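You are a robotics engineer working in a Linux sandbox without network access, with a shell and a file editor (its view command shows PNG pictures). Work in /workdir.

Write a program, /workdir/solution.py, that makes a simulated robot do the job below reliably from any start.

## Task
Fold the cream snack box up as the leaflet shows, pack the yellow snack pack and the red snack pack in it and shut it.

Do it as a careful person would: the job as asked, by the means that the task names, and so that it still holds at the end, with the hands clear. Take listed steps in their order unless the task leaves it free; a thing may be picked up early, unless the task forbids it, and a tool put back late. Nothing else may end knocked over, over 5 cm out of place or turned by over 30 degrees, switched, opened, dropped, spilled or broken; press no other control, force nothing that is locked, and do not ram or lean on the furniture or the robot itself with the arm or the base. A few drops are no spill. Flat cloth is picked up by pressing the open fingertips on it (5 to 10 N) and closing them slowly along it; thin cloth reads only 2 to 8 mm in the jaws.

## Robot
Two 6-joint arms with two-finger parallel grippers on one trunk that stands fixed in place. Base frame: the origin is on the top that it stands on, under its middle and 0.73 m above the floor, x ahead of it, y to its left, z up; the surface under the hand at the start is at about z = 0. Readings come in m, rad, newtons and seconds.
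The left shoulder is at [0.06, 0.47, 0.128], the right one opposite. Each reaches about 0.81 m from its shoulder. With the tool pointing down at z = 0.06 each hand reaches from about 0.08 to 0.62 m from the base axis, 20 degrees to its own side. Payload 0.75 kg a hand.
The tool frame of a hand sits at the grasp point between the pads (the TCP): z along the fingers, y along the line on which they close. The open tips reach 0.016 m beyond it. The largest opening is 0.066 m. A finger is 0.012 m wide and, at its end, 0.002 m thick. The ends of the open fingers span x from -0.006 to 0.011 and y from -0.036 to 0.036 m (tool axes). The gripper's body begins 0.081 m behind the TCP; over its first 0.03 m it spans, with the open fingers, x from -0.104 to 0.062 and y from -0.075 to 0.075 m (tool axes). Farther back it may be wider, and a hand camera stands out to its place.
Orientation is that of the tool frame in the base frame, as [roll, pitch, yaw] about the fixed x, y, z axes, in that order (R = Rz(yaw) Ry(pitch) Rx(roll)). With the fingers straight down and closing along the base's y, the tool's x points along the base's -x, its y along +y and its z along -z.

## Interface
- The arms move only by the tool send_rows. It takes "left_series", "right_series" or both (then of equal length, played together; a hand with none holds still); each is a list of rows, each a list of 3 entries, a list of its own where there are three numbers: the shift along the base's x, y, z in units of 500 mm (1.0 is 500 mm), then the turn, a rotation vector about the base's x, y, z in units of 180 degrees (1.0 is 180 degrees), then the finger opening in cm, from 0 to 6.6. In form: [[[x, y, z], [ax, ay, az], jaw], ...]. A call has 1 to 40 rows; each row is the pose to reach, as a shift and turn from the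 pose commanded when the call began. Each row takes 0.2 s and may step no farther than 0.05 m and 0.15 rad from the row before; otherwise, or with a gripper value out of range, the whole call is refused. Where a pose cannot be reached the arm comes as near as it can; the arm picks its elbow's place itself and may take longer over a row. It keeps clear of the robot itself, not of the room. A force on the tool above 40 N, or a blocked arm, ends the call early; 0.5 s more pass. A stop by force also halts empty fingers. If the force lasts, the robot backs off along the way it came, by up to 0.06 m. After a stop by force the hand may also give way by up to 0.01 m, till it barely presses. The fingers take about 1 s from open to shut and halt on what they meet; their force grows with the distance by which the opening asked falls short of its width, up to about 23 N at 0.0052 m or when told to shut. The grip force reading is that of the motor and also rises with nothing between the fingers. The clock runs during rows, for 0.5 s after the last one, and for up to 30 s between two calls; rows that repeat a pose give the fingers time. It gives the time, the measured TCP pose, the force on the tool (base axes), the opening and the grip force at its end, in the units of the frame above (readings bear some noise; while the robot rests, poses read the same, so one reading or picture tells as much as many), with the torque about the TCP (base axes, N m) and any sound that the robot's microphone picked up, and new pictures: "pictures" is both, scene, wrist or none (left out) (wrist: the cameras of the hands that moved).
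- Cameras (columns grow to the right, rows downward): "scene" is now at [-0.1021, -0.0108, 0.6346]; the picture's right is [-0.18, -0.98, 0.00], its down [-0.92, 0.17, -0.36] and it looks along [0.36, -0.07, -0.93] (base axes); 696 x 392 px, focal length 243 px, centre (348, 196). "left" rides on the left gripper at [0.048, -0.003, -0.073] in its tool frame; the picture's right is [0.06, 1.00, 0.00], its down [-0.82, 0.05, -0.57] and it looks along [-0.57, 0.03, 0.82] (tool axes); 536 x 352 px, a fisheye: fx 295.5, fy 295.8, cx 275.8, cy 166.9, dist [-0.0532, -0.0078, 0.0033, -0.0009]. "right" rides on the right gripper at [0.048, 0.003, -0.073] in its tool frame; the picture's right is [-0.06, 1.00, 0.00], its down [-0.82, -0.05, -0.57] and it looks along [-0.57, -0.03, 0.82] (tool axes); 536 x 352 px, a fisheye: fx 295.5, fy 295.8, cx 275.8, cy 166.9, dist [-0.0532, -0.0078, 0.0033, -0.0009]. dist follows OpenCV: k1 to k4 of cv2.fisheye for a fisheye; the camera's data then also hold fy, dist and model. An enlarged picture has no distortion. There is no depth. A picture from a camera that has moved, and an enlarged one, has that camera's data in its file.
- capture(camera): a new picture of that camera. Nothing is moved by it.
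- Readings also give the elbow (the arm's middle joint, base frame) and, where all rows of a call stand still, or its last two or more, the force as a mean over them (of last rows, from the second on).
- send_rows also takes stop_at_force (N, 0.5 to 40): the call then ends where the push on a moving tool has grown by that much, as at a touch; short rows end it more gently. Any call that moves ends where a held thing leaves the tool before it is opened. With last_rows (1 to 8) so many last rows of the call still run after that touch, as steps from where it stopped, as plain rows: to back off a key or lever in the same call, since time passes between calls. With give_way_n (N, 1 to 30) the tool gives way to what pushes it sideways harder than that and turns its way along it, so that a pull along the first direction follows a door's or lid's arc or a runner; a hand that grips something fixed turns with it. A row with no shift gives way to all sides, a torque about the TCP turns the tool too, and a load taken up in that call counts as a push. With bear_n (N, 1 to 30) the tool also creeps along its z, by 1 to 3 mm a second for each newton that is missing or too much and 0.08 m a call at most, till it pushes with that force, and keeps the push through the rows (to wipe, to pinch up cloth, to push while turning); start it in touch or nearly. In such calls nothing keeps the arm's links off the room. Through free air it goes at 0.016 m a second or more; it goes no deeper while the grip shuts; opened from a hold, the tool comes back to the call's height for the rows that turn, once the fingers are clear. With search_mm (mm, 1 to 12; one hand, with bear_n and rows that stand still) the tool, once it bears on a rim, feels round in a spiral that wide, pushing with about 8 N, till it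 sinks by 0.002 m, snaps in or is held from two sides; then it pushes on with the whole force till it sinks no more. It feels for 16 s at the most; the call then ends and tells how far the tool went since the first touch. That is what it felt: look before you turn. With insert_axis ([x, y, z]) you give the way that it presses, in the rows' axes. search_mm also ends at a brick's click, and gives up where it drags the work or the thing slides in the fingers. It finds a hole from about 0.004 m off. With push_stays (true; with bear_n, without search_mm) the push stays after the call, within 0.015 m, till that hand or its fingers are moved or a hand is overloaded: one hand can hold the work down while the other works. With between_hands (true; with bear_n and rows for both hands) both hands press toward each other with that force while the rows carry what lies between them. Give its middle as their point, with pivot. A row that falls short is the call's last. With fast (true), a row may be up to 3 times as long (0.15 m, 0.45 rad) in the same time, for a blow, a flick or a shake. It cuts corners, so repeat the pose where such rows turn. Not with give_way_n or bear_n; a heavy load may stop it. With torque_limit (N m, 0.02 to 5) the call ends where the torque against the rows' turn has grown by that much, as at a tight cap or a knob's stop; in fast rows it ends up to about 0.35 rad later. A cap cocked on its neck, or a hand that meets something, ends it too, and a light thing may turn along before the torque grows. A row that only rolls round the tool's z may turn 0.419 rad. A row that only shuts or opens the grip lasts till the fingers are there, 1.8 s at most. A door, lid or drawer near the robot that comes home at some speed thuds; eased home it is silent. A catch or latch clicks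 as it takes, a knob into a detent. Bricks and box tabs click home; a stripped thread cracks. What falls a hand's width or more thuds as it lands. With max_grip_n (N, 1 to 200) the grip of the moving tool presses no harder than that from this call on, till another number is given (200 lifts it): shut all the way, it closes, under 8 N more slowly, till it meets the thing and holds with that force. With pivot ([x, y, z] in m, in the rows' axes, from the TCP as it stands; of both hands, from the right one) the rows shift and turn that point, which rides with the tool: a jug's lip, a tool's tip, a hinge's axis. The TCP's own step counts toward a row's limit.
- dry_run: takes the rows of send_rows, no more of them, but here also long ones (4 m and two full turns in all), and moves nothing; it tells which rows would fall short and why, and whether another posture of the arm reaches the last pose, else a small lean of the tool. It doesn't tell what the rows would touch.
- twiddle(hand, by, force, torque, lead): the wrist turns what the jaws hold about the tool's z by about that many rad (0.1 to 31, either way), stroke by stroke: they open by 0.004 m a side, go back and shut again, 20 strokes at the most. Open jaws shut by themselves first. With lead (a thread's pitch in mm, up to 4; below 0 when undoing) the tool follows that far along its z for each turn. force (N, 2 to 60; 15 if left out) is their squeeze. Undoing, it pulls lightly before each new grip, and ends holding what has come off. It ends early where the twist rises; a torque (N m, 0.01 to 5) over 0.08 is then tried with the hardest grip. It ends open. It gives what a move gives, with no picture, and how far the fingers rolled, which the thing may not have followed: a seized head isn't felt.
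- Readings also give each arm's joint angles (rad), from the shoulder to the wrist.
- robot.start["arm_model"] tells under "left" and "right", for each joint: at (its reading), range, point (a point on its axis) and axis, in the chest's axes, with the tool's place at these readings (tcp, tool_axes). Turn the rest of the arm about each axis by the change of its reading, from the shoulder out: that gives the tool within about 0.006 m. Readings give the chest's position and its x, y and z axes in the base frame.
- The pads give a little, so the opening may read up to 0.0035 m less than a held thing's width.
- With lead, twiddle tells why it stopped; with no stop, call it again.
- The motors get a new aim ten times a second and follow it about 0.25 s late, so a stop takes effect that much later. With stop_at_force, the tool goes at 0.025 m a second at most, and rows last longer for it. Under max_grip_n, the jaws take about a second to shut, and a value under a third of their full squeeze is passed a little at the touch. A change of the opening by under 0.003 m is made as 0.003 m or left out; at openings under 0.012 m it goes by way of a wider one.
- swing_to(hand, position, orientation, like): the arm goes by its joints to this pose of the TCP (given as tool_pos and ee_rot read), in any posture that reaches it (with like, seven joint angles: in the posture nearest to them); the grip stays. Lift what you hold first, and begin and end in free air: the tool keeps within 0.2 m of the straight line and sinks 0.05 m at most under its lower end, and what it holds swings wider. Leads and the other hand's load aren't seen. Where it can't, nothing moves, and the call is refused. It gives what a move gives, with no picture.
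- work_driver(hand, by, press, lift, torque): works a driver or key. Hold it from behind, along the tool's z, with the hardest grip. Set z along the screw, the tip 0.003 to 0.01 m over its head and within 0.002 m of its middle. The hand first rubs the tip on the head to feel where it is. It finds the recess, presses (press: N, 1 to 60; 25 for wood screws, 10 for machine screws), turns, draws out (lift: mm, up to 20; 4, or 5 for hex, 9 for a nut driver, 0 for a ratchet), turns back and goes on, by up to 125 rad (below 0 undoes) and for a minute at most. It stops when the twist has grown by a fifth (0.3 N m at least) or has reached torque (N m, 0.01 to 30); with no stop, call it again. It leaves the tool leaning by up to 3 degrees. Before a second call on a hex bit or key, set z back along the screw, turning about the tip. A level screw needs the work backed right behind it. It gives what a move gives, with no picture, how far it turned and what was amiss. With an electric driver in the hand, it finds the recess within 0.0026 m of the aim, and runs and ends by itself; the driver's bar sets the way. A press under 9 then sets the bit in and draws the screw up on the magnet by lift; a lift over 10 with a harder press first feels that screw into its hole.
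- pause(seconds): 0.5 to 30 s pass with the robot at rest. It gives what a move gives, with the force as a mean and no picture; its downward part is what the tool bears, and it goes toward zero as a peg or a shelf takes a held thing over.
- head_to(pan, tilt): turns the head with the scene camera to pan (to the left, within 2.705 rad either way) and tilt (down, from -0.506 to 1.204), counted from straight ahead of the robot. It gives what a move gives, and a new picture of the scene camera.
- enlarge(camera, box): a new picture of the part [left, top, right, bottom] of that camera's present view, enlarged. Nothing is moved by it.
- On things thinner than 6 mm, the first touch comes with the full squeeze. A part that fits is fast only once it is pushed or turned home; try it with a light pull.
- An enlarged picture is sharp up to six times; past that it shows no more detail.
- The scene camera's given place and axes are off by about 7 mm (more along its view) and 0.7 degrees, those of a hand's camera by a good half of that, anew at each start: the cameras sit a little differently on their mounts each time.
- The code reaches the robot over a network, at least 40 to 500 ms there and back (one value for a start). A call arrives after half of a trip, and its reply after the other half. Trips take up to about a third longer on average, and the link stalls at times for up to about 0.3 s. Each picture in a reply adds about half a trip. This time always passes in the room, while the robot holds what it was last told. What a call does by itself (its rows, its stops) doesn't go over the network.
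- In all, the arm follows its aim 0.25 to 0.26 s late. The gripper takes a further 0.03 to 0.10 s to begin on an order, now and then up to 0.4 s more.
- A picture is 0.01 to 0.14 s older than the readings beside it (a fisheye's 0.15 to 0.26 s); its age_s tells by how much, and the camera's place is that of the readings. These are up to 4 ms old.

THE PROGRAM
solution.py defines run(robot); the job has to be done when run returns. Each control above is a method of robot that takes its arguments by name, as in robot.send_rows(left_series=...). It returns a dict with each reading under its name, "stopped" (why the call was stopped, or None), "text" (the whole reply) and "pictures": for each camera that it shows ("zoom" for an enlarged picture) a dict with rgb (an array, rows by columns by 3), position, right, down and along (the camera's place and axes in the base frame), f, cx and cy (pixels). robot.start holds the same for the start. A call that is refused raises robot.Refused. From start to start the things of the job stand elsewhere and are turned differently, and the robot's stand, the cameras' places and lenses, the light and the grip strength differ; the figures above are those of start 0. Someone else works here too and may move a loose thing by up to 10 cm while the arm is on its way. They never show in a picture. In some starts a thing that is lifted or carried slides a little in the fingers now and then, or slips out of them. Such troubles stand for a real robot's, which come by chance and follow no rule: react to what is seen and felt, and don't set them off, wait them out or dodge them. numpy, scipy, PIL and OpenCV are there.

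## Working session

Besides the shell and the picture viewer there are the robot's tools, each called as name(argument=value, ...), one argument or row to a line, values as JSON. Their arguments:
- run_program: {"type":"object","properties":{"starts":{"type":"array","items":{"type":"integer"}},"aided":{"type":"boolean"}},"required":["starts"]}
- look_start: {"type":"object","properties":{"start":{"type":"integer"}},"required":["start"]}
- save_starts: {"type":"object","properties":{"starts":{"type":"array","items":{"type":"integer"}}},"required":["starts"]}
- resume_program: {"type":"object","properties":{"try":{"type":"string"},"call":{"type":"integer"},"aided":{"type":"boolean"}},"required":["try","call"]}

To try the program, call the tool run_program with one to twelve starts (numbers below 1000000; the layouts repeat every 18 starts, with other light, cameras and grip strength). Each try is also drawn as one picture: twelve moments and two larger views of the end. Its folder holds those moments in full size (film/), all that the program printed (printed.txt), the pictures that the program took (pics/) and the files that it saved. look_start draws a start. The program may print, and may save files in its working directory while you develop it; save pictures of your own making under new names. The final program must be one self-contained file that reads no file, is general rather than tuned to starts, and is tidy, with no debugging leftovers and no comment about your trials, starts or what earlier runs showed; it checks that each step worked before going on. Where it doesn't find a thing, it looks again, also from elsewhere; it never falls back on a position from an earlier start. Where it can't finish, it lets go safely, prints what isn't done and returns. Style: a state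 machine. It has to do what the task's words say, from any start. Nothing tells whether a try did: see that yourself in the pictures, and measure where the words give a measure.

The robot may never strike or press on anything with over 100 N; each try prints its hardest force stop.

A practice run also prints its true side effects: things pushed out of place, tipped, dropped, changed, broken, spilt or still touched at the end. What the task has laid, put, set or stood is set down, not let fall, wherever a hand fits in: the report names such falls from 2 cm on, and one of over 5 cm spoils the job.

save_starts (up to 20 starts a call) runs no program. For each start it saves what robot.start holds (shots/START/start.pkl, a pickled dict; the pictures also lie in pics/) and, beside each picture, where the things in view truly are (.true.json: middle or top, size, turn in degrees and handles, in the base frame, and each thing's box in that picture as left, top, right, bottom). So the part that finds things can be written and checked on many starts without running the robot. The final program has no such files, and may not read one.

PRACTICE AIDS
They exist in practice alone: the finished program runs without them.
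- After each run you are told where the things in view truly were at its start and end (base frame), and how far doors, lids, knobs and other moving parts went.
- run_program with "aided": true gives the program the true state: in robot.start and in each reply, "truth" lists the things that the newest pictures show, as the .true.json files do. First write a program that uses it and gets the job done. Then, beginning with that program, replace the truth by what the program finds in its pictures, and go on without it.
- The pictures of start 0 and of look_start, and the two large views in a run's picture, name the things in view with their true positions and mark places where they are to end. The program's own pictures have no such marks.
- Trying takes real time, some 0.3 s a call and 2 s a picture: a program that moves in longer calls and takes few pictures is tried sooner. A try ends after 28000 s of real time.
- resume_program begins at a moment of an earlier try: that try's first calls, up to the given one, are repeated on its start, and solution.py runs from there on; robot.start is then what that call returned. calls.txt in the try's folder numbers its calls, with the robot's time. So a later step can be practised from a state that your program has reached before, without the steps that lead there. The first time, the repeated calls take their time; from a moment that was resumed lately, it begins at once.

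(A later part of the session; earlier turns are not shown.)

```bash
cd /workdir; cat src/g_fold.py src/h_lid.py
```

```text
# ---------------------------------------------------------------- folding the tray

HOOK, WIDE = .05, .064
COUNTER = .4  # the part of a push that the holding hand pushes back


def rests_at(peak):
    """The angle to which a crease springs back."""
    return .63 * (peak - 14)


def walls(box):
    return [name for name in ('left side', 'right side') if box.angles[name] > 75] + ['front wall'] * bool(latched(box))


class Raise(Step):
    """Carry the free edge of a row of panels up and over through the key angles, with one finger of the open hand.

    The finger pushes across the last panel with a force that `pushes` gives by the whole bend, and at first
    `edgewise` too, so that friction takes a low edge along. With `jam` it goes on where ears are in the way.
    """

    def __init__(self, world, names, keys, expected, pushes, edgewise, leans, hold=3, short=0., jam=0, step=5):
        super().__init__(world)
        self.names, self.expected, self.boxes = names, expected, self.through(names, keys, step)
        self.pushes, self.edgewise, self.hold, self.short, self.jam = pushes, edgewise, hold, short, jam
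        last, (x, y) = names[-1], PANELS[names[-1]][2]
        self.outward, boxes = self.box.R @ [x, y, 0], spread_over(self.boxes, 4)
        forces = [self.force(box) for box in boxes[:-1]] + [boxes[-1][last].inner * max(jam, *pushes[1])]
        strokes = [(along, [Key(box[last].at(along, box[last].high[1] - .01) + self.outward * (gap - HOOK / 2), box, force=force)
                            for box, gap, force in zip(boxes, (.02, .008, .004, 0), forces)], *astride(self.outward, leans, leans[0]))
                   for along in ((0,) if names == FRONT else (-.04, 0, .04))]
        spots = (np.array([15, -15, -45]) * x, (-45, 0, 45)) if x else ((-35, 0, 35), np.array([30, -10, -50]) * y)
        self.roles = self.held(Role(strokes, HOOK, family(names[0])), *spots, (0, -10 * y), push=self.outward * edgewise * COUNTER)

    def force(self, box):
        panel, bend = box[self.names[-1]], box.bend(self.names)
        return (panel.inner * np.interp(bend, *self.pushes) * np.interp(bend - self.box.bend(self.names), (0, 20), (.25, 1))
                - panel.out * np.interp(bend, (25, 45, 100), (self.edgewise, min(self.edgewise, 11), 0)))

    def play(self, lead, hold):
        pusher, outward, edge, last = lead.arm, self.outward, self.box[self.names[-1]], self.boxes[-1]
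        tip, rise = finger(lead.R, HOOK, outward), np.zeros(3)
        first = np.clip(edge.at(0, edge.high[1] - self.short, -CARD / 2)[2], 0, 16 * MM)

        def way(box, load=1.):
            depth = np.interp(box.bend(self.names), (45, 75), (first, 16 * MM))
            return Way(behind_edge(box[self.names[-1]], lead.label, tip, outward, depth, self.short) + rise, force=self.force(box) * load)

        def push(ways):
            self.rig.move({pusher: ways, hold.arm: [Way(force=-Z * HOLD_FORCE - way.force * [COUNTER, COUNTER, 0]) for way in ways]}, step=None)

        low = first < 14 * MM
        start = way(self.box).p + outward * (10 if low else 18) * MM
        self.take_up(hold, pusher, Way(start, lead.R, HOOK))
        if low:
            rise = Z * self.press(pusher, start * [1, 1, 0], 6, tip)
        else:
            pusher.go(start)
        push([Way(way(self.box).p + outward * gap, force=self.force(self.box) * part - Z * 4 * low)
              for gap, part in ((5 * MM, .3), (0, .8), (0, 1))])
        self.note('hooked', pusher)
        for part in np.array_split(self.boxes, 2):
            push([way(box) for box in part])
            self.note('raise', pusher)
        if self.jam:
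            goal = way(last)
            pusher.go(force=unit(goal.force) * self.jam)
            for _ in range(10):
                if (pusher.pose()[0] - goal.p) @ unit(goal.force) > 2 * MM:
                    break
                self.rig.call('pause', seconds=.5)
            pusher.move([goal])
        self.rig.call('pause', seconds=self.hold)
        self.note('held', pusher)
        push([way(last.bent({name: last.angles[name] * part for name in self.names}), load) for part, load in np.linspace((1, .6), (.45, 0), 10)])
        self.leave(pusher, hold.arm)


class ByWall(Step):
    """A step in which one hand pinches a standing wall and takes the tray through a row of poses."""

    def pinching(self, boxes, penalty):
        """The role of that hand; `penalty` gives the cost of pinching at a point."""
        box, strokes = self.box, []
        for name, along in itertools.product(walls(box), (0, -.045, .045)):
            label, lean = (name, (along, .032, .0034 * (name == 'front wall'))), 90 - box.angles[name]
            tools, costs = astride(unit(-box[name].inner * [1, 1, 0]), (lean,), lean)
            strokes.append((label, self.keys(label, boxes), tools, costs + penalty(box[name].at(*label[1]), along)))
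        touched = walls(box) + (['left front ear', 'right front ear'] + FRONT) * bool(latched(box))
        return Role(strokes, .02, touched, self.world.packed())

    def keys(self, label, boxes):
        name, grip = label
        return [Key(box[name].at(*grip), box, box.move('floor')[0] @ self.box.R.T) for box in boxes]

    def ways(self, lead, boxes):
        return [Way(key.p, key.turn @ lead.R) for key in self.keys(lead.label, boxes)]

    def over(self, lead):
        grip, = self.ways(lead, [self.box])
        return Way(grip.p, grip.R, .03)

    def pinch(self, lead):
        arm, grip = lead.arm, self.over(lead)
        arm.go(grip.p + Z * .025)
        arm.settle()
        arm.move([grip])
        arm.go(width=0.)
        if not .5 * MM < arm.opening() < 16 * MM:
            raise Retry('the wall is not between the fingers')


class Tip(ByWall):
    """Start the fold of a wall that lies flat: hold it down and tip the tray up against it."""

    def __init__(self, world, name, angle):
        super().__init__(world)
        self.name, self.angle, self.expected = name, angle, {name: rests_at(angle - 4)}
        wall, y = self.box[name], 127 * PANELS[name][2][1]
        lead = self.pinching([self.box.tipped(name, t) for t in (0, 4, angle / 3, angle * 2 / 3, angle)] + [self.box.bent(self.expected)],
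                             lambda p, _: (.07 / ((wall.origin - p) @ wall.out)) ** 4 / 2)
        self.roles = self.held(lead, (-25, 0, 25), (y,), (0, y), panels=family(name))

    def play(self, lead, hold):
        arm, rest = lead.arm, self.expected[self.name]

        def tip(start, end):
            angles = np.linspace(start, end, int(abs(end - start) / 3) + 2)[1:]
            arm.move(self.ways(lead, [self.box.tipped(self.name, t) for t in angles]), step=None, carrying=True)

        self.take_up(hold, arm, self.over(lead))
        self.pinch(lead)
        tip(0, self.angle)
        self.rig.call('pause', seconds=2)
        self.note('tipped', arm)
        tip(self.angle, rest)
        self.lift_off(hold.arm)
        tip(rest, 0)
        arm.go(width=.024)
        self.leave(arm)


class Ear(Step):
    """Carry an ear round its upright crease, pushing low with the pad of a finger so that the side stays as it stands."""

    def __init__(self, world, name, angle):
        super().__init__(world)
        self.name, self.angle, self.expected = name, angle, {name: rests_at(angle)}
        side, end, _ = name.split()
        self.outward, keys = unit(-self.box.bent({name: 0})[name].inner * [1, 1, 0]), []
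        for t, gap in zip(np.linspace(self.box.angles[name], angle, 4), (.018, .008, .014, .02)):
            box, facing = self.box.bent({name: t}), self.facing(t)
            keys.append(Key(box[name].at(0, .042, -gap) * [1, 1, 0] + Z * .016 - facing @ self.outward * WIDE / 2, box, facing, box[name].inner * 4))
        self.roles = self.held(Role([(None, keys, *astride(self.outward, (8, 16), 8))], WIDE, [name, f'{side} side']),
                               np.array([20, -15, -50]) * SIDES[side], np.array([-40, 5, 50]) * (1 if end == 'front' else -1), weight=.05)

    def facing(self, angle):
        """The turn with which the hand follows the ear, as long as a push on its upper edge would wedge it fast."""
        return turn(Z, np.sign(self.box[self.name].along[2]) * np.clip(angle, -10, 55))

    def play(self, lead, hold):
        pusher, name, now = lead.arm, self.name, self.box.angles[self.name]

        def way(angle, force):
            panel, R = self.box.bent({name: angle})[name], self.facing(angle) @ lead.R
            tip, slant = finger(R, WIDE, self.facing(angle) @ self.outward), R[:, 2] @ panel.out / -R[2, 2]
            p = behind_face(panel, -np.sign(panel.along[2]) * 13 * MM, np.clip(.042 + .014 * slant, .03, .05), tip)
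            return Way(p + Z * max(0, 11 * MM + sole(tip) - p[2]), R, WIDE, panel.inner * force)

        start = way(now, 0)
        start.p = start.p - self.box[name].inner * 12 * MM
        self.take_up(hold, pusher, start)
        pusher.move([start])
        pusher.move([way(t, np.interp(t, (now, now + 20, self.angle + 1), (0, 1.5, 4.5))) for t in np.linspace(now, self.angle, 24)], step=None)
        self.rig.call('pause', seconds=5)
        self.note('held', pusher)
        pusher.move([way(t, 0) for t in np.linspace(self.angle, 60, 10)], step=None)
        self.leave(pusher, hold.arm)


class Roll(Step):
    """Push the inner wall over with one finger, catch the front wall with the other, and pinch till the tabs click."""

    expected = LATCHED

    def __init__(self, world):
        super().__init__(world)
        self.outward, now = -self.box.R @ Y, [0, self.box.angles['wall top'], self.box.angles['inner wall']]
        self.boxes = self.through(FRONT, np.maximum([(91, 20, 18), (90, 75, 20), (90, 90, 30), (90, 90, 62)], now), 8)
        self.leans = [turn(self.box.R @ X, np.interp(box.bend(FRONT), (185, 212, 240), (18, 0, -17))) for box in self.boxes]
        keys = [Key(box['inner wall'].at(0, .032, -.004) + lean @ self.outward * half, box, lean)
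                for box, lean, half in zip(spread_over(self.boxes, 4), spread_over(self.leans, 4), (.042, .028, .022, .016))]
        keys.append(Key(self.box.at(0, -83, 14), self.box.bent(self.expected), turn(self.box.R @ X, -10)))
        self.roles = self.held(Role([(None, keys, *astride(self.outward))], .04, FRONT + ['left front ear', 'right front ear', 'floor']),
                               (-40, 0, 40), (20, 55), (0, 40))

    def play(self, lead, hold):
        pusher, upright, outward, ways = lead.arm, lead.R, self.outward, []
        for box, lean in zip(self.boxes, self.leans):
            R, inner, bend, width = lean @ upright, box['inner wall'], box.bend(FRONT), .056
            reach = np.interp(bend, (190, 240), (.035, .041))
            for _ in range(3 if bend > 170 else 0):
                p = behind_face(inner, 0, reach, finger(R, width, -outward))
                width -= short_of(box['front wall'], p, finger(R, width, outward))
            width = min(.056, width + np.interp(bend, (170, 200), (.016, 0)))
            force = inner.inner * np.interp(bend, (90, 140, 185, 205), (1, 6, 7, 0)) - Z * np.interp(bend, (185, 205, 245), (0, 8, 11))
            ways.append(Way(behind_face(inner, 0, reach, finger(R, width, -outward)), R, width, force))
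        start = ways[0].p + outward * 12 * MM
        self.take_up(hold, pusher, Way(start, ways[0].R, .056))
        pusher.go(start)
        pusher.move(ways, step=None)
        self.note('roll', pusher)
        pusher.settle()
        clicks, pusher.bias = self.rig.clicks, np.zeros(6)
        pusher.go(pusher.pose()[0], force=-Z * 3)
        self.note('eased', pusher)
        pusher.go(width=0.)
        self.rig.call('pause', seconds=1)
        self.note('pinch', pusher)
        for lean in 10, 15:
            if self.rig.clicks == clicks:
                pusher.go(pusher.pose()[0] + outward * 2 * MM, upright, force=-Z * 3)
                pusher.go(pusher.pose()[0], force=-Z * 12)
                pusher.go(pusher.pose()[0], turn(self.box.R @ X, -lean) @ upright, force=-Z * 10)
                self.note('rocked', pusher)
        pusher.go(force=np.zeros(3), width=.03)
        self.leave(pusher, hold.arm)


# ---------------------------------------------------------------- the lid's wings and flap

# The stages of a crimp: the wing's angle, the slant of the jaws to the lid, how far in the rear finger
# bears (mm), how far it leans the lid, and the push along the lid (N).
CRIMP = ((0, 48, 20, 0, 0), (0, 48, 23, 5, 0), (0, 48, 34, 5, 1), (80, 52, 43, 5, 3), (90, 55, 50, 5, 5), (100, 55, 59, 5, 6),
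         (112, 61, 58, 5, 3), (130, 71, 57, 5, 2), (150, 81, 55, 5, 2), (168, 86, 53, 5, 1))


def endwise(outward, normal, end, tilts, best):
    """Orientations with the jaws on either face, pointing at a crease or tilted towards its end, and their costs."""
    ways = np.array(list(itertools.product((1, -1), tilts)), float)
    tools = [frame(-outward * np.cos(t) - end * np.sin(t), normal * flip) for flip, t in zip(ways[:, 0], np.radians(ways[:, 1]))]
    return np.array(tools), .01 * np.abs(np.abs(ways[:, 1]) - best)


class Twist(Step):
    """Take a wing or the flap between the fingers and turn it about its crease."""

    def __init__(self, world, name, angle):
        super().__init__(world)
        self.name, self.angle, panel, up = name, angle, self.box[name], self.box['lid'].out
        self.rest = rests_at(angle - 12) if angle > self.box.angles[name] else self.box.angles[name] * .8
        self.expected = {name: self.rest, 'back wall': self.box.angles['back wall'] * (.7 if name == 'lid flap' else 1)}
        end, tilts, along = (panel.along, (-36, -18, 0, 18, 36), 0.) if name == 'lid flap' else (up, (35, 50, 62, 74), np.sign(panel.along @ up) * .04)
        keys = [Key(panel.at(along, .06) + up * .03 * (name != 'lid flap'), self.box)] + [
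            Key(box[name].at(along, .016), box, R) for box, R in map(self.swung, np.linspace(self.box.angles[name], angle, 4))]
        self.roles = self.held(Role([(along, keys, *endwise(panel.out, panel.inner, end, tilts, 0))], .02, ['lid', name]),
                               (-50, 0, 50), (-50, 0, 40), weight=.05)

    def swung(self, angle):
        """The box with the panel at this angle, and the turn that takes it there; the lid goes back as the flap bends."""
        name = self.name
        back = min(max(angle - self.box.angles[name], 0) * .16 * (name == 'lid flap'), max(self.box.angles['back wall'] - 15, 0))
        box = self.box.bent({name: angle, 'back wall': self.box.angles['back wall'] - back})
        return box, box[name].axes @ self.box[name].axes.T

    def play(self, lead, hold):
        pusher, now = lead.arm, self.box.angles[self.name]

        def way(angle, width, back=0.):
            box, rotation = self.swung(angle)
            return Way(box[self.name].at(lead.label, .014) - rotation @ lead.R[:, 2] * back, rotation @ lead.R, width)

        self.take_up(hold, pusher, way(now, .04, .06))
        pusher.move([way(now, .04, .06), way(now, .04), way(now, .006)])
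        pusher.move([way(angle, .006) for angle in np.linspace(now, self.angle, 25)], step=None)
        self.rig.call('pause', seconds=4)
        self.note('twisted', pusher)
        pusher.go(width=.016)
        pusher.move([way(angle, .016) for angle in np.linspace(self.angle, self.rest, 8)] + [way(self.rest, .03), way(self.rest, .03, .06)])
        self.leave(pusher, hold.arm)


class Crimp(Step):
    """With one finger behind the lid, wedge a standing wing over with the other; then roll on and pinch."""

    def __init__(self, world, name, narrowest):
        super().__init__(world)
        self.name, self.narrowest, self.expected = name, narrowest, {name: 95}
        flat, up = self.box.bent({name: 0})[name], self.box['lid'].out
        strokes = [(along, [self.stages(along)[i][0] for i in (0, 2, 4, 6, 8, 10)], *endwise(-flat.inner, flat.out, up, (0, 20, 35, 50, 60), 30))
                   for along in (0., np.sign(flat.along @ up) * .025)]
        self.roles = self.held(Role(strokes, OPEN, LID + [name]), (-50, 0, 50), (-30, 20, 55), (0, 55), .2)

    def stages(self, along):
        """For the approach and each stage: the key, the opening of the jaws and their push."""
        stages, name, now = [], self.name, self.box.angles[self.name]
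        for angle, slant, reach, lean, push in CRIMP:
            slant -= np.clip(64 - now, 0, 10) * (angle < 90)
            box = self.box.bent({'back wall': self.box.angles['back wall'] + lean, 'lid': self.box.angles['lid'] + lean / 2})
            flat, bent = box.bent({name: 0})[name], box.bent({name: max(angle, now)})
            rotation = turn(flat.along, slant) @ box.move('lid')[0] @ self.box.move('lid')[0].T
            line, behind = turn(flat.along, slant) @ flat.out, flat.at(along, -reach * MM, -CARD / 2)
            width = OPEN if angle <= 100 else (bent[name].at(along, flat.high[1], -CARD / 2) - behind) @ line
            stages.append((Key(behind + line * width / 2, bent, rotation), width, -flat.out * push))
        first = stages[0][0]
        return [(first._replace(p=first.p - first.turn @ self.box['lid'].inner * .035), OPEN, np.zeros(3))] + stages

    def play(self, lead, hold):
        pusher, holder = lead.arm, hold.arm
        start, *ways = (Way(key.p, key.turn @ lead.R, width if width == OPEN else max(width - 7 * MM, self.narrowest), force)
                        for key, width, force in self.stages(lead.label))
        self.take_up(hold, pusher, start)
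        pusher.move([start])
        for way in ways:
            self.rig.move({pusher: [way], holder: [Way(force=-Z * 25 - way.force * [1, 1, 0] * .8)]}, step=.004)
            self.note('crimp', pusher)
        self.rig.call('pause', seconds=4)
        self.rig.move({pusher: [Way(force=np.zeros(3))], holder: [Way(force=-Z * HOLD_FORCE)]})
        pusher.move([Way(ways[5].p, ways[5].R, OPEN), ways[0], start], step=.01)
        self.leave(pusher, holder)
```

```bash
cd /workdir; cat src/i_shut.py src/j_shift.py
```

```text
# ---------------------------------------------------------------- packing and shutting

CARRY_HEIGHT, TUCK_WIDTH = .085, .043
PACK_RIM = np.array(list(itertools.product((-.5, .5), np.linspace(-.5, .5, 5), (-.5, .5)))) * PACK


class Pack(Step):
    """Take a pack by its width and lay it lengthwise in the box, x mm from the middle."""

    def __init__(self, world, colour, xs):
        super().__init__(world)
        self.colour, self.xs, (centre, axes, _) = colour, xs, world.things[colour][0]
        least, strokes = np.degrees(wrap(2 * (self.box.yaw - np.arctan2(axes[1, 0], axes[0, 0]))) / 2), []
        tools, costs = astride(axes[:, 0], tilts=(-32, -18, 0, 18, 32), weight=.8)
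        solids = self.box.solids(family('back wall')) + world.but('board', *COLOURS)

        def risk(label):
            at = np.array([key.p + PACK_RIM @ (key.turn @ axes).T for key in self.keys(centre, *label, 13)[1:-1]])
            return crowding(min(distance(at, solids).min(), from_robot(at).min())) + label[2] + abs(label[1]) / 900

        for x, angle in itertools.product(xs, (least, least - 180, least + 180)):
            cost, label = min((risk(label), label) for label in itertools.product([x], [angle], (0, .1, .2, .3)))
            strokes.append((label, self.keys(centre, *label, 5), tools, costs + cost))
        self.roles = Role(strokes, PACK[0], ['floor', 'left side', 'right side'], ['board', *COLOURS]),

    def cast(self, R=np.eye(3), t=np.zeros(3), bound=np.inf):
        """The pack stays where it is while the box is shifted."""
        world = self.world.imagined(self.box.placed(*(R @ self.box.centre + t)[:2], self.box.yaw + rotvec(R)[2]))
        return cast(world, Pack(world, self.colour, self.xs).roles, bound=bound)

    def keys(self, centre, x, angle, detour, count):
        """From the grip up, across in a bow that leads away from the lid, and down."""
        grip, goal, bow = centre - Z * 2 * MM, self.box.at(x, 12, 12), -self.box.R @ Y * 2 * detour
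        across = [Key((grip + (goal - grip) * t + bow * t * (1 - t)) * [1, 1, 0] + Z * CARRY_HEIGHT, self.box, turn(Z, angle * t))
                  for t in np.linspace(0, 1, count)]
        return [Key(grip, self.box), *across, Key(goal, self.box, turn(Z, angle))]

    def play(self, lead):
        (x, angle, detour), arm, (centre, axes, _) = lead.label, lead.arm, self.world.things[self.colour][0]
        self.hover({arm: Way(centre, lead.R, OPEN)}, .045)
        arm.settle()
        self.world.confirm()
        seen = read_label(self.world.hand_view(arm)[0], self.colour, centre + axes @ [0, -LABEL_OFF, PACK[2] / 2])
        turned = np.degrees(rotvec(seen[1] @ axes.T)[2]) if seen else 0
        if not seen or np.linalg.norm(seen[0] - centre) > .015 or abs(turned) > 10:
            raise Retry(f'the {self.colour} snack pack is not where it was')
        self.note('seen %s %.1f' % ((seen[0] - centre) * 1e3, turned), arm)
        grip, *carried, laid = (Way(key.p, key.turn @ turn(Z, turned) @ lead.R) for key in self.keys(seen[0], x, angle - turned, detour, 9))
        arm.go(grip.p + Z * .025, grip.R)
        arm.settle(MM)
        arm.go(grip.p)
        arm.go(width=0., max_grip_n=14)
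        if not self.holds(arm):
            raise Retry(f'the {self.colour} snack pack is not between the fingers')
        arm.bias = np.zeros(6)
        try:
            arm.move(carried, step=.03, carrying=True)
            arm.settle()
            self.world.confirm()
            self.note('over', arm)
            self.lay(arm, laid)
        except Retry:
            if self.holds(arm):
                nearest = np.argmin([np.linalg.norm(way.p - arm.pose()[0]) for way in carried])
                arm.move(carried[nearest::-1], step=.03, carrying=True)
                self.lay(arm, grip)
            raise
        self.leave(arm)

    @staticmethod
    def holds(arm):
        return abs(arm.opening() - PACK[0]) < 6 * MM

    @staticmethod
    def lay(arm, way):
        arm.move([Way(way.p + Z * 8 * MM), Way(way.p, force=-Z * 3)], carrying=True)
        arm.go(width=.062, force=np.zeros(3), max_grip_n=200)


class Shut(Step):
    """One hand lowers the lid and then backs the box; the other holds it first, and then tucks the flap in."""

    expected = dict(zip(LID, (88, 92, 87)))

    def __init__(self, world):
        super().__init__(world)
        now, back = self.box.angles['lid'], self.box.R @ Y
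        self.boxes = self.through(LID[:2], np.maximum([(66, 30), (84, 39), (90, 46), (90, 56)], (0, now)), 6)
        self.leans = [turn(self.box.R @ X, -np.interp(box.bend(LID[:2]), (60, 135), (56, 40))) for box in self.boxes]
        self.early = sum(box.angles['lid'] <= max(46, now) + .01 for box in self.boxes)
        pokers = np.array([turn(back, tilt) @ turn(Z, roll) @ frame(-Z, back) for tilt in (0, -20, 20) for roll in range(0, 360, 30)])
        keys = [Key(behind_face(box['lid'], 0, .085, finger(lean @ pokers[0])) - box['lid'].inner * .004, box, lean)
                for i in (0, self.early // 2, self.early - 1, -1) for box, lean in [(self.boxes[i], self.leans[i])]]
        slid = self.box.placed(*self.box.at(0, -18)[:2], self.box.yaw)  # the box gives way while it isn't held
        tucks = [key for key, *_ in self.tucking(slid)]
        keys = [keys[0]._replace(p=self.clear_behind(keys[0].p)), *keys[1:], Key(slid.at(0, 100, 30), tucks[4].box, self.leans[-1])]
        pinches = []
        for side, sign in SIDES.items():
            tools, costs = astride(self.box.R @ X * sign, tilts=(-44, -32, 32, 44), weight=0)
            fit = (tools[:, 2, 0] > 0) & (tools[..., 2] @ back > 0)
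            pinches.append((side, [Key(self.box.at(94 * sign, -38, 30), key.box) for key in keys[:3]], tools[fit], costs[fit]))
        self.roles = (Role([(None, keys, pokers, np.repeat([0, .1, .1], 12))], 0., LID),
                      Role(pinches, .01, ['floor', 'left side', 'right side', 'left front ear', 'right front ear'] + FRONT,
                           meets=[(0, 0), (1, 0), (2, 0)]),
                      Role([(None, [key._replace(p=key.p + Z * .004) for key in tucks[:5:2]], *astride(back, weight=.6))],
                           TUCK_WIDTH, LID[1:] + FRONT, meets=[(3, 0), (4, 0), (4, 2)]))

    def clear_behind(self, p):
        back = self.box.R @ Y
        return p + back * (((self.box.corners(family('lid')) - p) @ back).max() + .022)

    @staticmethod
    def tucking(standing):
        """The key, the opening of the jaws and their push at each stage, astride the flap's crease."""
        stages, now, across = [], min(standing.angles['lid flap'], 80), standing.R @ X
        for lid, flap, push in ((56, now, 0), (62, now + 4, 0), (68, 85, 3), (70, 106, 6), (81, 106, 6)):
            box = standing.bent(dict(zip(LID, (90, lid, flap))))
            low, top = box['lid flap'].at(0, .025, -CARD / 2), box['lid']
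            out, inner = (low - top.at(0, 0, -CARD / 2)) @ top.axes[:, 1:]
            out -= np.sqrt((TUCK_WIDTH - 1.5 * MM) ** 2 - inner ** 2)
            high = top.at(0, out, -CARD / 2)
            _, y, z = (high - low) @ box.R
            stages.append((Key((low + high) / 2, box, turn(across, np.degrees(np.arctan2(z, y)))), TUCK_WIDTH,
                           box['lid flap'].inner * push - Z * min(push, 1.5)))
        for lid, press in (82, 2), (89, 3):
            box, lean = standing.bent(dict(zip(LID, (90, lid, 90)))), turn(across, 10)
            stages.append((Key(box['lid'].at(0, out + .002, -CARD / 2) - lean @ box.R @ Y * .032, box, lean), WIDE, -Z * press))
        return stages

    def play(self, lead, pinch, tuck):
        pusher, holder, world, spot = lead.arm, pinch.arm, self.world, self.box.at(94 * SIDES[pinch.label], -38, 30)
        ways = [Way(behind_face(box['lid'], 0, .085, finger(lean @ lead.R)), lean @ lead.R, 0., box['lid'].inner * 3)
                for box, lean in zip(self.boxes, self.leans)]
        start = self.clear_behind(ways[0].p)
        self.hover({holder: Way(spot, pinch.R, .03), pusher: Way(start, ways[0].R)})
        world.confirm()
        holder.go(spot)
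        holder.settle()
        holder.go(width=0.)
        holder.go(force=-Z * 8)
        pusher.go(start)
        pusher.move(ways[:self.early], step=None)
        self.note('lowered', pusher)
        holder.move([Way(force=np.zeros(3)), Way(width=.02), Way(spot - pinch.R[:, 2] * .07)])
        pusher.move(ways[self.early - 1:], step=None)

        def stages(guess):
            world.follow(guess, LID[1:])
            if np.linalg.norm(world.box.centre - self.box.centre) > .045 or world.box.angles['lid'] < 35:
                raise Retry('the lid has not come down')
            return [Way(key.p, key.turn @ world.box.R @ self.box.R.T @ tuck.R, width, force) for key, width, force in self.tucking(world.box)]

        first, second, *_ = stages(self.boxes[-1].bent({'lid': 48}).placed(*self.box.at(0, -10)[:2], self.box.yaw))
        self.hover({holder: first}, .04)
        holder.move([first, second], step=.01)
        self.note('astride', holder)
        _, _, *rest = stages(world.box.bent({'lid': 62, 'lid flap': world.box.angles['lid flap'] + 4}))
        back, behind = world.box.R @ Y, behind_face(world.box['back wall'], 0, .03, finger(pusher.R))
        pusher.move([Way(pusher.p + Z * .012, force=np.zeros(3)), Way(behind + back * .025 + Z * .06), Way(behind + back * .02), Way(behind)])
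        for i, way in enumerate(rest):
            self.rig.move({holder: [way], pusher: [Way(force=-back * max(way.force @ back - 1.5, 0))]}, step=.005)
            if i in (1, 2):
                pusher.settle()
                holder.settle()
            self.note('tuck', holder)
        pusher.go(pusher.p + back * .015)
        world.box = world.box.bent(dict(zip(LID, (50, 45, 70))))  # as it stands if it springs open
        self.leave(pusher, holder)


class PressShut(Step):
    """Press down a lid whose flap is in."""

    expected, movable = Shut.expected, False

    def __init__(self, world):
        super().__init__(world)
        self.spot = self.box.at(0, -58, 54)
        self.roles = Role([(None, [Key(self.spot + Z * .025, self.box)], POKERS[0], 6 * POKERS[1])], 0., LID),

    def play(self, lead):
        self.hover({lead.arm: Way(self.spot, lead.R)})
        self.world.confirm()
        lead.arm.move([Way(self.spot + Z * .035), Way(self.spot + Z * sole(finger(lead.R)), force=-Z * 4)], step=.006)
        self.leave(lead.arm)


# ---------------------------------------------------------------- shifting the box to where the hands get at it

EASY, HARD, HOPELESS = .9, 2.5, 12  # costs of a step


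class Drag(Step):
    """Slide the box with a fingertip on each of two panels that lie flat."""

    def __init__(self, world, goal):
        super().__init__(world)
        self.goal, boxes = goal, [self.box.toward(goal, t) for t in (0, .5, 1)]
        flat = [name for name in PANELS if self.box.corners([name])[:, 2].max() < 5 * MM]
        spots = [(x, y) for name, ys in (('inner wall', [-168]), ('floor', [-45, 45]), ('lid', [170, 230])) if name in flat
                 for y in ys for x in (-50, 50)]
        strokes = [(spot, [Key(box.at(*spot, 3), box, force=-Z * 7) for box in boxes], *POKERS) for spot in spots]
        self.roles = [Role(strokes, 0., flat, meets=[(k, k) for k in range(len(boxes) + 1)])] * 2

    @staticmethod
    def jointly(lead, helper):
        return .1 * (150 / (np.hypot(*np.subtract(lead, helper)) + 1)) ** 2

    def play(self, *parts):
        self.hover({arm: Way(self.box.at(*spot, 3), R) for arm, spot, R, _ in parts})
        self.world.confirm()
        n, ways = int(max(np.linalg.norm(self.goal.at(*spot) - self.box.at(*spot)) for _, spot, *_ in parts) / .008) + 3, {}
        for arm, spot, *_ in parts:
            self.press(arm, self.box.at(*spot, 3), 7)
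            shifts = [self.box.toward(self.goal, t).at(*spot) - self.box.at(*spot) for t in np.linspace(0, 1, n)]
            ways[arm] = [Way(arm.p + b, force=arm.force + unit(b - a + Z * 1e-9) * 4) for a, b in zip(shifts, shifts[1:])]
        self.rig.move(ways, step=None)
        self.world.box = self.goal
        self.rig.move({arm: [Way(arm.pose()[0], force=-Z * 5), Way(force=np.zeros(3)), Way(arm.pose()[0] + Z * .01)] for arm in ways})
        self.leave(*ways)


class Carry(ByWall):
    """Slide the box by one of its walls."""

    def __init__(self, world, goal):
        super().__init__(world)
        self.goal = goal
        self.roles = self.pinching(self.slide(5), lambda _, along: 2 * abs(along)),

    def slide(self, count):
        return [self.box.toward(self.goal, t) for t in np.linspace(0, 1, count)]

    def play(self, lead):
        arm = lead.arm
        self.hover({arm: self.over(lead)})
        self.world.confirm()
        self.pinch(lead)
        self.world.box = self.goal
        arm.move(self.ways(lead, self.slide(16)[1:]), carrying=True)
        arm.settle()
        arm.go(width=.024)
        self.leave(arm)


def box_gap(world, boxes, R, t):
    """The least gap round the box in these states, were it turned and shifted; flat card passes under the robot."""
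    points = np.vstack([box.rim()[0][::4] for box in boxes])
    points = points[np.unique((points / .004).round(), axis=0, return_index=True)[1]]
    at = points @ np.swapaxes(R, -1, -2) + t[..., None, :]
    return np.minimum(distance(at, world.but(*world.packed())).min(-1), from_robot(at[..., points[:, 2] > 6 * MM, :]).min(-1, initial=1) - 4 * MM)


def site_cost(step, R, t):
    """What it costs to have the box there during the step: what is worked on has to lie on the table."""
    lead = step.roles[0]
    low = step.box.corners(['floor', *lead.touched, *step.expected])
    at = low[low[:, 2] < .02] @ np.swapaxes(R, -1, -2) + t[..., None, :]
    return crowding(box_gap(step.world, lead.boxes, R, t), .02) + crowding(step.world.on_table(at).min(-1))


def shifts_for(step, cost, later):
    """Places to which the box can slide and at which the step would cost clearly less, with their totals, best first.

    A place counts for more where the later steps can be done as well.
    """
    world, box, found = step.world, step.box, []
    floor = min(box_gap(world, [box], np.eye(3), np.zeros(3)), 8 * MM) - 2 * MM

    def weigh(candidates, best):
        turns = wrap(candidates[:, 2] - box.yaw)
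        R = about(2, turns)
        t = candidates * [1, 1, 0] - R @ box.centre
        fixed = .35 + np.linalg.norm(candidates[:, :2] - box.centre[:2], axis=1) + .1 * np.abs(turns) + site_cost(step, R, t)
        good = []
        for i in np.argsort(fixed):
            bound, goal = min(best + .6, cost) - fixed[i], box.placed(*candidates[i])
            more, parts = step.cast(R[i], t[i], bound) if bound > 0 else (0, None)
            if parts and box_gap(world, [box.toward(goal, part) for part in np.linspace(.1, 1, 8)], np.eye(3), np.zeros(3)) > floor:
                best = min(best, fixed[i] + more)
                good.append((fixed[i] + more, i))
        for total, i in sorted(good)[:120]:
            for k, other in enumerate(later):
                room_left = EASY - site_cost(other, R[i], t[i])
                total -= .85 ** k * (room_left - other.cast(R[i], t[i], room_left)[0] if room_left > 0 else 0)
            found.append((total, tuple(candidates[i])))
        return best

    least = weigh(places(np.arange(.07, .3, .025), np.arange(-.3, .31, .025), box.yaw + np.radians(np.arange(-105, 106, 15))), cost)
    if found:
        weigh(around(np.array(min(found)[1]), .01, 1, .1), least)
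    return [(total, box.placed(*place)) for total, place in sorted(found)]
```

```bash
cd /workdir; cat src/k_job.py; cat dev/hook.py; cat mk.sh
```

```text
# ---------------------------------------------------------------- which steps are due
# Each function gives, by name, the steps that the box as it stands calls for; `tries` counts those that were made.

def lies_flat(world, tries, wall):
    """Whether the fold of a wall has yet to be started; if that fails twice, it is raised all the same."""
    return world.box.angles[wall] < 7 and tries[Tip, wall] < tries[Raise, wall] + 2


def sides_due(world, tries):
    return {name: Raise(world, [name], [(149,)], {name: 88} | dict.fromkeys(family(name)[1:], -20), ((135, 148), (8, 10)),
                        20 if world.box.angles[name] < 5 else 12, (8, 16), hold=10, jam=20)
            for name in ('left side', 'right side') if world.box.angles[name] < 82 - 2 * min(tries[Raise, name], 4)}


def ears_due(world, tries):
    """The ears, back ones first; then the sides once more, which have given way a little."""
    angles = world.box.angles
    for end in 'back', 'front':
        steps = {name: Ear(world, name, min(157 + 5 * tries[Ear, name], 165))
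                 for name in (f'left {end} ear', f'right {end} ear') if angles[name] < 86 - 3 * tries[Ear, name]}
        if steps:
            return steps
    return {f'{name} again': Raise(world, [name], [(94 + 5 * n,)], {name: 88}, ((0,), (4,)), 11, (6, 16, -4), hold=.5)
            for name in ('left side', 'right side') for n in [tries[Raise, f'{name} again']] if angles[name] < 86 - 2 * n}


def front_due(world, tries):
    name = 'front wall'
    if latched(world.box):
        return {}
    if lies_flat(world, tries, name):
        return {name: Tip(world, name, min(38 + 8 * tries[Tip, name], 60))}
    if world.box.angles[name] < 30:
        return {name: Raise(world, FRONT, [(30, 8, 8), (60, 10, 12), (92, 12, 14)], dict(zip(FRONT, (49, 3, 6))), ((0, 100), (4, 4.5)),
                            7 + 3 * min(tries[Raise, name], 3), (16, 8, 26), short=2 * MM)}
    return {name: Roll(world)}


def back_due(world, tries):
    name = 'back wall'
    if world.box.angles[name] > 33 and world.box.bend(LID[:2]) > 52:
        return {}
    if lies_flat(world, tries, name):
        return {name: Tip(world, name, min(42 + 8 * tries[Tip, name], 60))}
    return {name: Raise(world, LID, [(92, 8, 0), (92, 45, 1)], dict(zip(LID, (42, 21, 0))), ((0, 100), (1.5, 2)),
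                        4 + min(tries[Raise, name], 3), (26, 16), short=2 * MM, step=3)}


def wings_due(world, tries):
    return {name: Twist(world, name, 125) if world.box.angles[name] < 52 else Crimp(world, name, .007 if tries[Crimp, name] else .018)
            for name in ('left lid wing', 'right lid wing') if world.box.angles[name] < 87}


def flap_due(world, tries):
    name = 'lid flap'
    return {name: Twist(world, name, min(128 + 6 * tries[Twist, name], 140))} if world.box.angles[name] < 55 else {}


def packs_due(world, _):
    for colour, other in itertools.permutations(COLOURS):
        if colour in world.things and not world.well_laid(colour):
            return {colour: Pack(world, colour, (-36 * np.sign(world.across_box(other)),) if other in world.packed() else (-36, 36))}
    return {}


def lid_due(world, tries):
    if not closed(world.box):
        return {'lid': Shut(world)}
    return {'lid': PressShut(world)} if world.box.bend(LID[:2]) < 177 - 2 * tries[PressShut, 'lid'] else {}


# ---------------------------------------------------------------- the state machine

SIGHTS = 10
State = collections.namedtuple('State', 'aim due limit following')
STATES = {
    'survey': State('finding the box and the snack packs', None, 4, 'calibrate'),
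    'calibrate': State('finding where the hands truly are', None, 12, 'sides'),
    'sides': State('raising the sides', sides_due, 20, 'ears'),
    'ears': State('folding the ears in', ears_due, 28, 'front'),
    'front': State('rolling the front wall in', front_due, 20, 'back'),
    'back': State('raising the back wall', back_due, 16, 'wings'),
    'wings': State('folding the wings in', wings_due, 20, 'flap'),
    'flap': State('folding the flap in', flap_due, 10, 'pack'),
    'pack': State('packing the snack packs', packs_due, 16, 'shut'),
    'shut': State('shutting the lid', lid_due, 14, 'check'),
    'check': State('seeing that the lid stays shut', None, 6, 'done'),
}


class Job(Hands):
    """Each pass through a state does the one step that is due, sees what came of it and names the next state."""

    def __init__(self, world):
        super().__init__(world)
        self.state, self.pending, self.shifts, self.last = 'survey', {}, 0, None
        self.visits, self.tries = collections.Counter(), collections.Counter()
        self.sights, self.visited = {arm.side: [] for arm in self.rig.arms}, {arm.side: [] for arm in self.rig.arms}

    def run(self):
        handlers, troubled = {'survey': self.survey, 'calibrate': self.calibrate, 'pack': self.pack, 'check': self.check}, False
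        while self.state != 'done':
            self.visits[self.state] += 1
            if self.visits[self.state] > STATES[self.state].limit:
                raise GiveUp('it went wrong too often')
            try:
                if troubled:
                    self.recover()
                troubled, self.state = False, handlers.get(self.state, self.work)()
            except Retry as trouble:
                print(f'While {STATES[self.state].aim}: {trouble}')
                troubled = True

    def ahead(self):
        """The present state and those that follow it."""
        return list(STATES.values())[list(STATES).index(self.state):]

    def recover(self):
        self.withdraw()
        if self.state != 'survey':
            self.world.look(self.pending)

    def survey(self):
        self.park()
        self.world.find_blank()
        self.world.find_surroundings()
        return 'calibrate'

    def calibrate(self):
        for arm in self.rig.arms:
            sights, visited = self.sights[arm.side], self.visited[arm.side]
            if len(sights) < SIGHTS:
                fresh = []
                for q in self.world.viewpoints(arm, visited, SIGHTS - len(sights)):
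                    visited.append(q)
                    self.travel({arm: (q - arm.offset, OPEN)})
                    sight = self.world.sight(arm)
                    if sight:
                        fresh.append(sight)
                        calibrate(arm, sights + fresh)
                self.park()
                self.world.confirm()
                sights += fresh
                while len(sights) > 3 and (misses := calibrate(arm, sights)).max() > 3:
                    del sights[np.argmax(misses)]
                return 'calibrate'
        self.world.look()
        return 'sides'

    def work(self):
        """Do the easiest of the steps that are due, or first shift the box to where it is easier."""
        steps = STATES[self.state].due(self.world, self.tries)
        if not steps:
            return STATES[self.state].following
        if self.last not in [(type(step), name) for name, step in steps.items()]:
            for arm in self.rig.arms:
                arm.tried.clear()
        plans = {name: (cost + step.movable * site_cost(step, np.eye(3), np.zeros(3)), parts)
                 for name, step in steps.items() for cost, parts in [step.cast(bound=HOPELESS)]}
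        name = min(plans, key=lambda name: plans[name][0])
        step, (cost, parts) = steps[name], plans[name]
        shift = self.plan_shift(step, cost) if step.movable and cost > (EASY, HARD, HARD, np.inf)[self.shifts] else None
        self.told(name, step, cost, parts, shift)
        if not shift and cost >= HOPELESS:
            raise GiveUp('the hands cannot get at the box')
        self.last, self.shifts = (type(step), name), self.shifts + 1 if shift else 0
        step, parts = shift or (step, parts)
        self.pending = step.expected
        for part in parts:
            part.arm.tried.append(part.q)
        step.play(*parts)
        self.tries[type(step), name] += 1
        self.world.look(step.expected)
        return self.state

    def pack(self):
        for colour in COLOURS:
            self.world.find_pack(colour)
        state = self.work()
        if state != 'pack':
            self.world.things = {name: solids for name, solids in self.world.things.items() if name not in COLOURS}
        return state

    def check(self):
        self.rig.call('pause', seconds=10)
        self.world.look(Shut.expected)
        return 'shut' if lid_due(self.world, self.tries) else 'done'

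    def outlook(self, step, count=6):
        """The steps that would follow this one if all went as expected."""
        world, steps = self.world.imagined(self.world.box.bent(step.expected)), []
        for state in self.ahead()[:-1]:
            while len(steps) < count and (due := state.due(world, self.tries)):
                steps.append(next(iter(due.values())))
                world = world.imagined(world.box.bent(steps[-1].expected))
                if not steps[-1].expected:
                    break
        return steps

    def plan_shift(self, step, cost):
        """The move that takes the box to the best place for this step, and the hands' parts in it; or None."""
        best = np.inf, None
        for total, goal in shifts_for(step, cost, self.outlook(step))[:40]:
            if total < best[0]:
                move = (Carry if walls(self.world.box) else Drag)(self.world, goal)
                effort, parts = move.cast(bound=min(cost / 2 + .3, HARD, best[0] - total))
                best = (total + effort, (move, parts)) if parts else best
        return best[1]


def run(robot):
    job = Job(World(Rig(robot)))
    try:
        job.run()
        print('The box is folded, packed and shut.')
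    except GiveUp as reason:
        try:
            job.withdraw()
        except Retry as trouble:
            print(f'The hands could not be drawn back: {trouble}')
        print(f'Stopped, as {reason}. Not done:', '; '.join(state.aim for state in job.ahead()))


# ---- dev hook: logs truth against estimates, keeps snapshots
import time as _t, pickle as _p, base64 as _b
np.set_printoptions(precision=1,suppress=True,linewidth=200)
LOG=open('log.txt','w');T0=_t.time()
def log(*a): print(*a,file=LOG,flush=True)
SHORT={'left side':'LS','right side':'RS','left front ear':'LF','right front ear':'RF','left back ear':'LB','right back ear':'RB','front wall':'F','wall top':'T','inner wall':'I','back wall':'B','lid':'L','lid flap':'P','left lid wing':'LW','right lid wing':'RW'}
class D: n=0;time={};T={};A={};fresh={};shown={};notes=();snap=None;until=None;gauge=None;job=None;quiet=False;steps=0
def _truth(r):
    for x in r.get('truth',[]):
        D.T[x['name']]=x
        if 'now' in x: D.A[x['name'][16:]]=D.fresh[x['name'][16:]]=x['now']
_call=Rig.call
def _counted(s,name,**k):
    t=_t.time()
    try: r=_call(s,name,**k)
    except Retry: D.n+=1;raise
    D.time[name]=D.time.get(name,0)+_t.time()-t
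    D.n+=1
    if name in('capture','enlarge','head_to'): _truth(r)
    if r.get('stopped'): log('!!',D.n,r['stopped'][:110])
    for l in r['text'].split('\n'):
        if 'click' in l or 'out of reach' in l or 'thud' in l: log('TEXT',D.n,l[:110])
    return r
Rig.call=_counted
def _peek(w):
    if D.T: w.rig.call('capture',camera='scene')
def _leave(s,*arms):
    s.lift_off(*arms)
    if arms and getattr(s,'expected',None): D.fresh={};_peek(s.world)
    s.park()
Hands.leave=_leave
def _state(w):
    b=D.T.get('cream snack box');o=[]
    for k in SHORT:
        e=w.box.angles[k];t=D.fresh.get(k);v=e if t is None else t
        if abs(v-D.shown.get(k,0))>1.5 or (t is not None and abs(e-t)>3.5):
            o.append(SHORT[k]+('%.0f?'%e if t is None else '%.0f'%t+('(%.0f)'%e if abs(e-t)>2 else '')));D.shown[k]=v
    o.append('@%d,%d,%d'%(*w.box.centre[:2]*1e3,np.degrees(wrap(w.box.yaw))))
    if b: o.append('e%d,%d,%.1f'%(*((w.box.centre-b['centre'])[:2]*1e3).round(),np.degrees(wrap(w.box.yaw-np.radians(b['yaw']))))+(' tilt%d'%b['tilt'] if b['tilt']>1 else ''))
    return ' '.join(o)
_look=World.look;_fit=fit_box;FITS=[]
def fit_box(view,guess,loose,held=None):
    b=_fit(view,guess,loose,held);FITS.append((view,guess,loose,b));return b
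def _logged(w,expected=None,*more,_look=_look):
    FITS.clear();t=_t.time();before=w.box;spots=dict(w.spots)
    try: _look(w,expected,*more)
    finally:
        t=_t.time()-t;n=D.n;v=FITS[-1][0]
        log(n,'  look',_state(w),'%.2f'%Outline(v,w.box).share(v)[0],'x%d'%len(FITS) if len(FITS)>2 else '',*['%s moved'%k for k in spots if w.spots[k] is not spots[k]])
        _p.dump(dict(pic={k:x for k,x in v.picture.items() if k!='rgb'},png=cv2.imencode('.png',v.rgb)[1],p=v.p,R=v.R,free=cv2.imencode('.png',v.free)[1],before=before.state(),expected=expected,est=w.box.state(),T=dict(D.T),fresh=dict(D.fresh),A=dict(D.A),t=t),open('look%04d.pkl'%n,'wb'));D.fresh={}
World.look=_logged
_follow=World.follow
World.follow=lambda w,g,l:_logged(w,{k:g.angles[k] for k in l},g,l,_look=lambda w,e,g,l:_follow(w,g,l))
def _note(s,tag,a):
    if tag.split()[0] in D.notes or type(s).__name__ in D.notes:
        p=a.pose()[0];R=s.box.R.T;D.fresh={};x=''
        if D.T and getattr(s,'expected',None):
            _peek(s.world);x=' '.join('%s%.0f'%(SHORT[k],D.fresh[k]) for k in s.expected if k in D.fresh)
        log(D.n,'   ',tag,a.side[0],R@(p-s.box.centre)*1e3,'e',R@(p-a.p)*1e3,'F',R@-a.felt(),'w%.0f'%(a.opening()*1e3),x)
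Hands.note=_note
def _told(s,name,step,cost,parts,shift):
    nm=type(step).__name__+' '+SHORT.get(name,name)
    if shift: g=shift[0].goal;nm='%s for %s to %d,%d,%d'%(type(shift[0]).__name__,nm,*g.centre[:2]*1e3,np.degrees(wrap(g.yaw)));parts=shift[1]
    log(D.n,nm,'%.1f'%cost,*['%s%s'%(p.arm.side[0],np.round(step.box.R.T@p.R[:,2]*10).astype(int)[:2]) for p in parts or []])
Job.told=_told
def _snap(j):
    w=j.world
    return dict(n=D.n,state=j.state,shifts=j.shifts,last=None,tries={(k[0].__name__,k[1]):v for k,v in j.tries.items()},box=w.box.state(),things=w.things,spots=w.spots,edges=w.edges,mount=w.mount,A=D.A,
      arms=[{k:v for k,v in vars(a).items() if k!='rig'} for a in j.rig.arms])
_work=Job.work
def _snapped(j):
    _p.dump(_snap(j),open('snap%04d.pkl'%D.n,'wb'));D.steps+=1
    if D.until and D.until(j): log('UNTIL');return 'done'
    return _work(j)
Job.work=_snapped
_sight=World.sight;_cal=calibrate;SI=[]
def _sighted(w,arm):
    r=_sight(w,arm);SI.append((arm.side,r));_p.dump(SI,open('sights.pkl','wb'));return r
World.sight=_sighted
MISS={}
def calibrate(arm,sights):
    m=_cal(arm,sights);MISS[arm.side]=m;return m
_calib=Job.calibrate
def _calibrated(j):
    r=_calib(j)
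    if r!='calibrate':
        for a in j.rig.arms: log('  cal',a.side[0],len(j.visited[a.side]),'off',np.degrees(a.offset),'shift',a.shift*1e3,'cam',a.mount[:3]*1e3,'miss',MISS[a.side].mean().round(1),MISS[a.side].max().round(1))
    return r
Job.calibrate=_calibrated
_survey=Job.survey
def _surveyed(j):
    r=_survey(j);w=j.world;o=[]
    for k,n in(('box leaflet','leaflet'),('small board','board'),('red snack pack','red'),('yellow snack pack','yellow')):
        c=w.spots[n]*[1,1,0] if n in w.spots else w.things[n][0][0] if n in w.things else None
        o.append(n[0]+(' none' if c is None else '%d,%d'%(*c[:2]*1e3,)+('e%d'%(np.linalg.norm((c-D.T[k]['centre'])[:2])*1e3) if k in D.T else '')))
    log(D.n,'survey',_state(w),*o,'edges',[round(e[1],2) for e in w.edges[1:]]);return r
Job.survey=_surveyed
_print=print
def print(*a,**k):
    if 'file' not in k: _print(D.n,'PRINT',*a,file=LOG,flush=True)
    _print(*a,**k)
_init=Job.__init__
def _resumed(j,world):
    _init(j,world);D.job=j;_truth(j.rig.robot.start)
    if D.snap:
        s=_p.loads(_b.b64decode(D.snap));w=world;D.n=s['n'];D.A=s['A'];j.state=s['state'];j.shifts=s['shifts'];j.tries.update({(globals()[k[0]],k[1]):v for k,v in s['tries'].items()})
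        w.box=Box.of(s['box']);w.things,w.spots,w.edges,w.mount=s['things'],s['spots'],s['edges'],s['mount'];D.shown=dict(w.box.angles)
        for a,v in zip(j.rig.arms,s['arms']): vars(a).update(v)
        w.look()
Job.__init__=_resumed
_run=run
def run(robot):
    try: _run(robot)
    finally:
        if D.job and D.T and D.job.world.box:
            log('END',D.job.state,' '.join('%s%.0f'%(SHORT[k],D.A[k]) for k in SHORT if k in D.A))
        log('took %.0fs, %d calls, clock %.0f'%(_t.time()-T0,D.n,D.job.rig.reply['clock']),{k:int(v) for k,v in D.time.items()})
#!/bin/bash
# mk.sh 'python lines' [snapshot file]
cd /workdir; cat src/[a-y]_*.py dev/hook.py > solution.py; echo "$1" >> solution.py
[ -n "$2" ] && echo "D.snap='$(base64 -w0 $2)'" >> solution.py
python -c "import ast;ast.parse(open('solution.py').read())"
```

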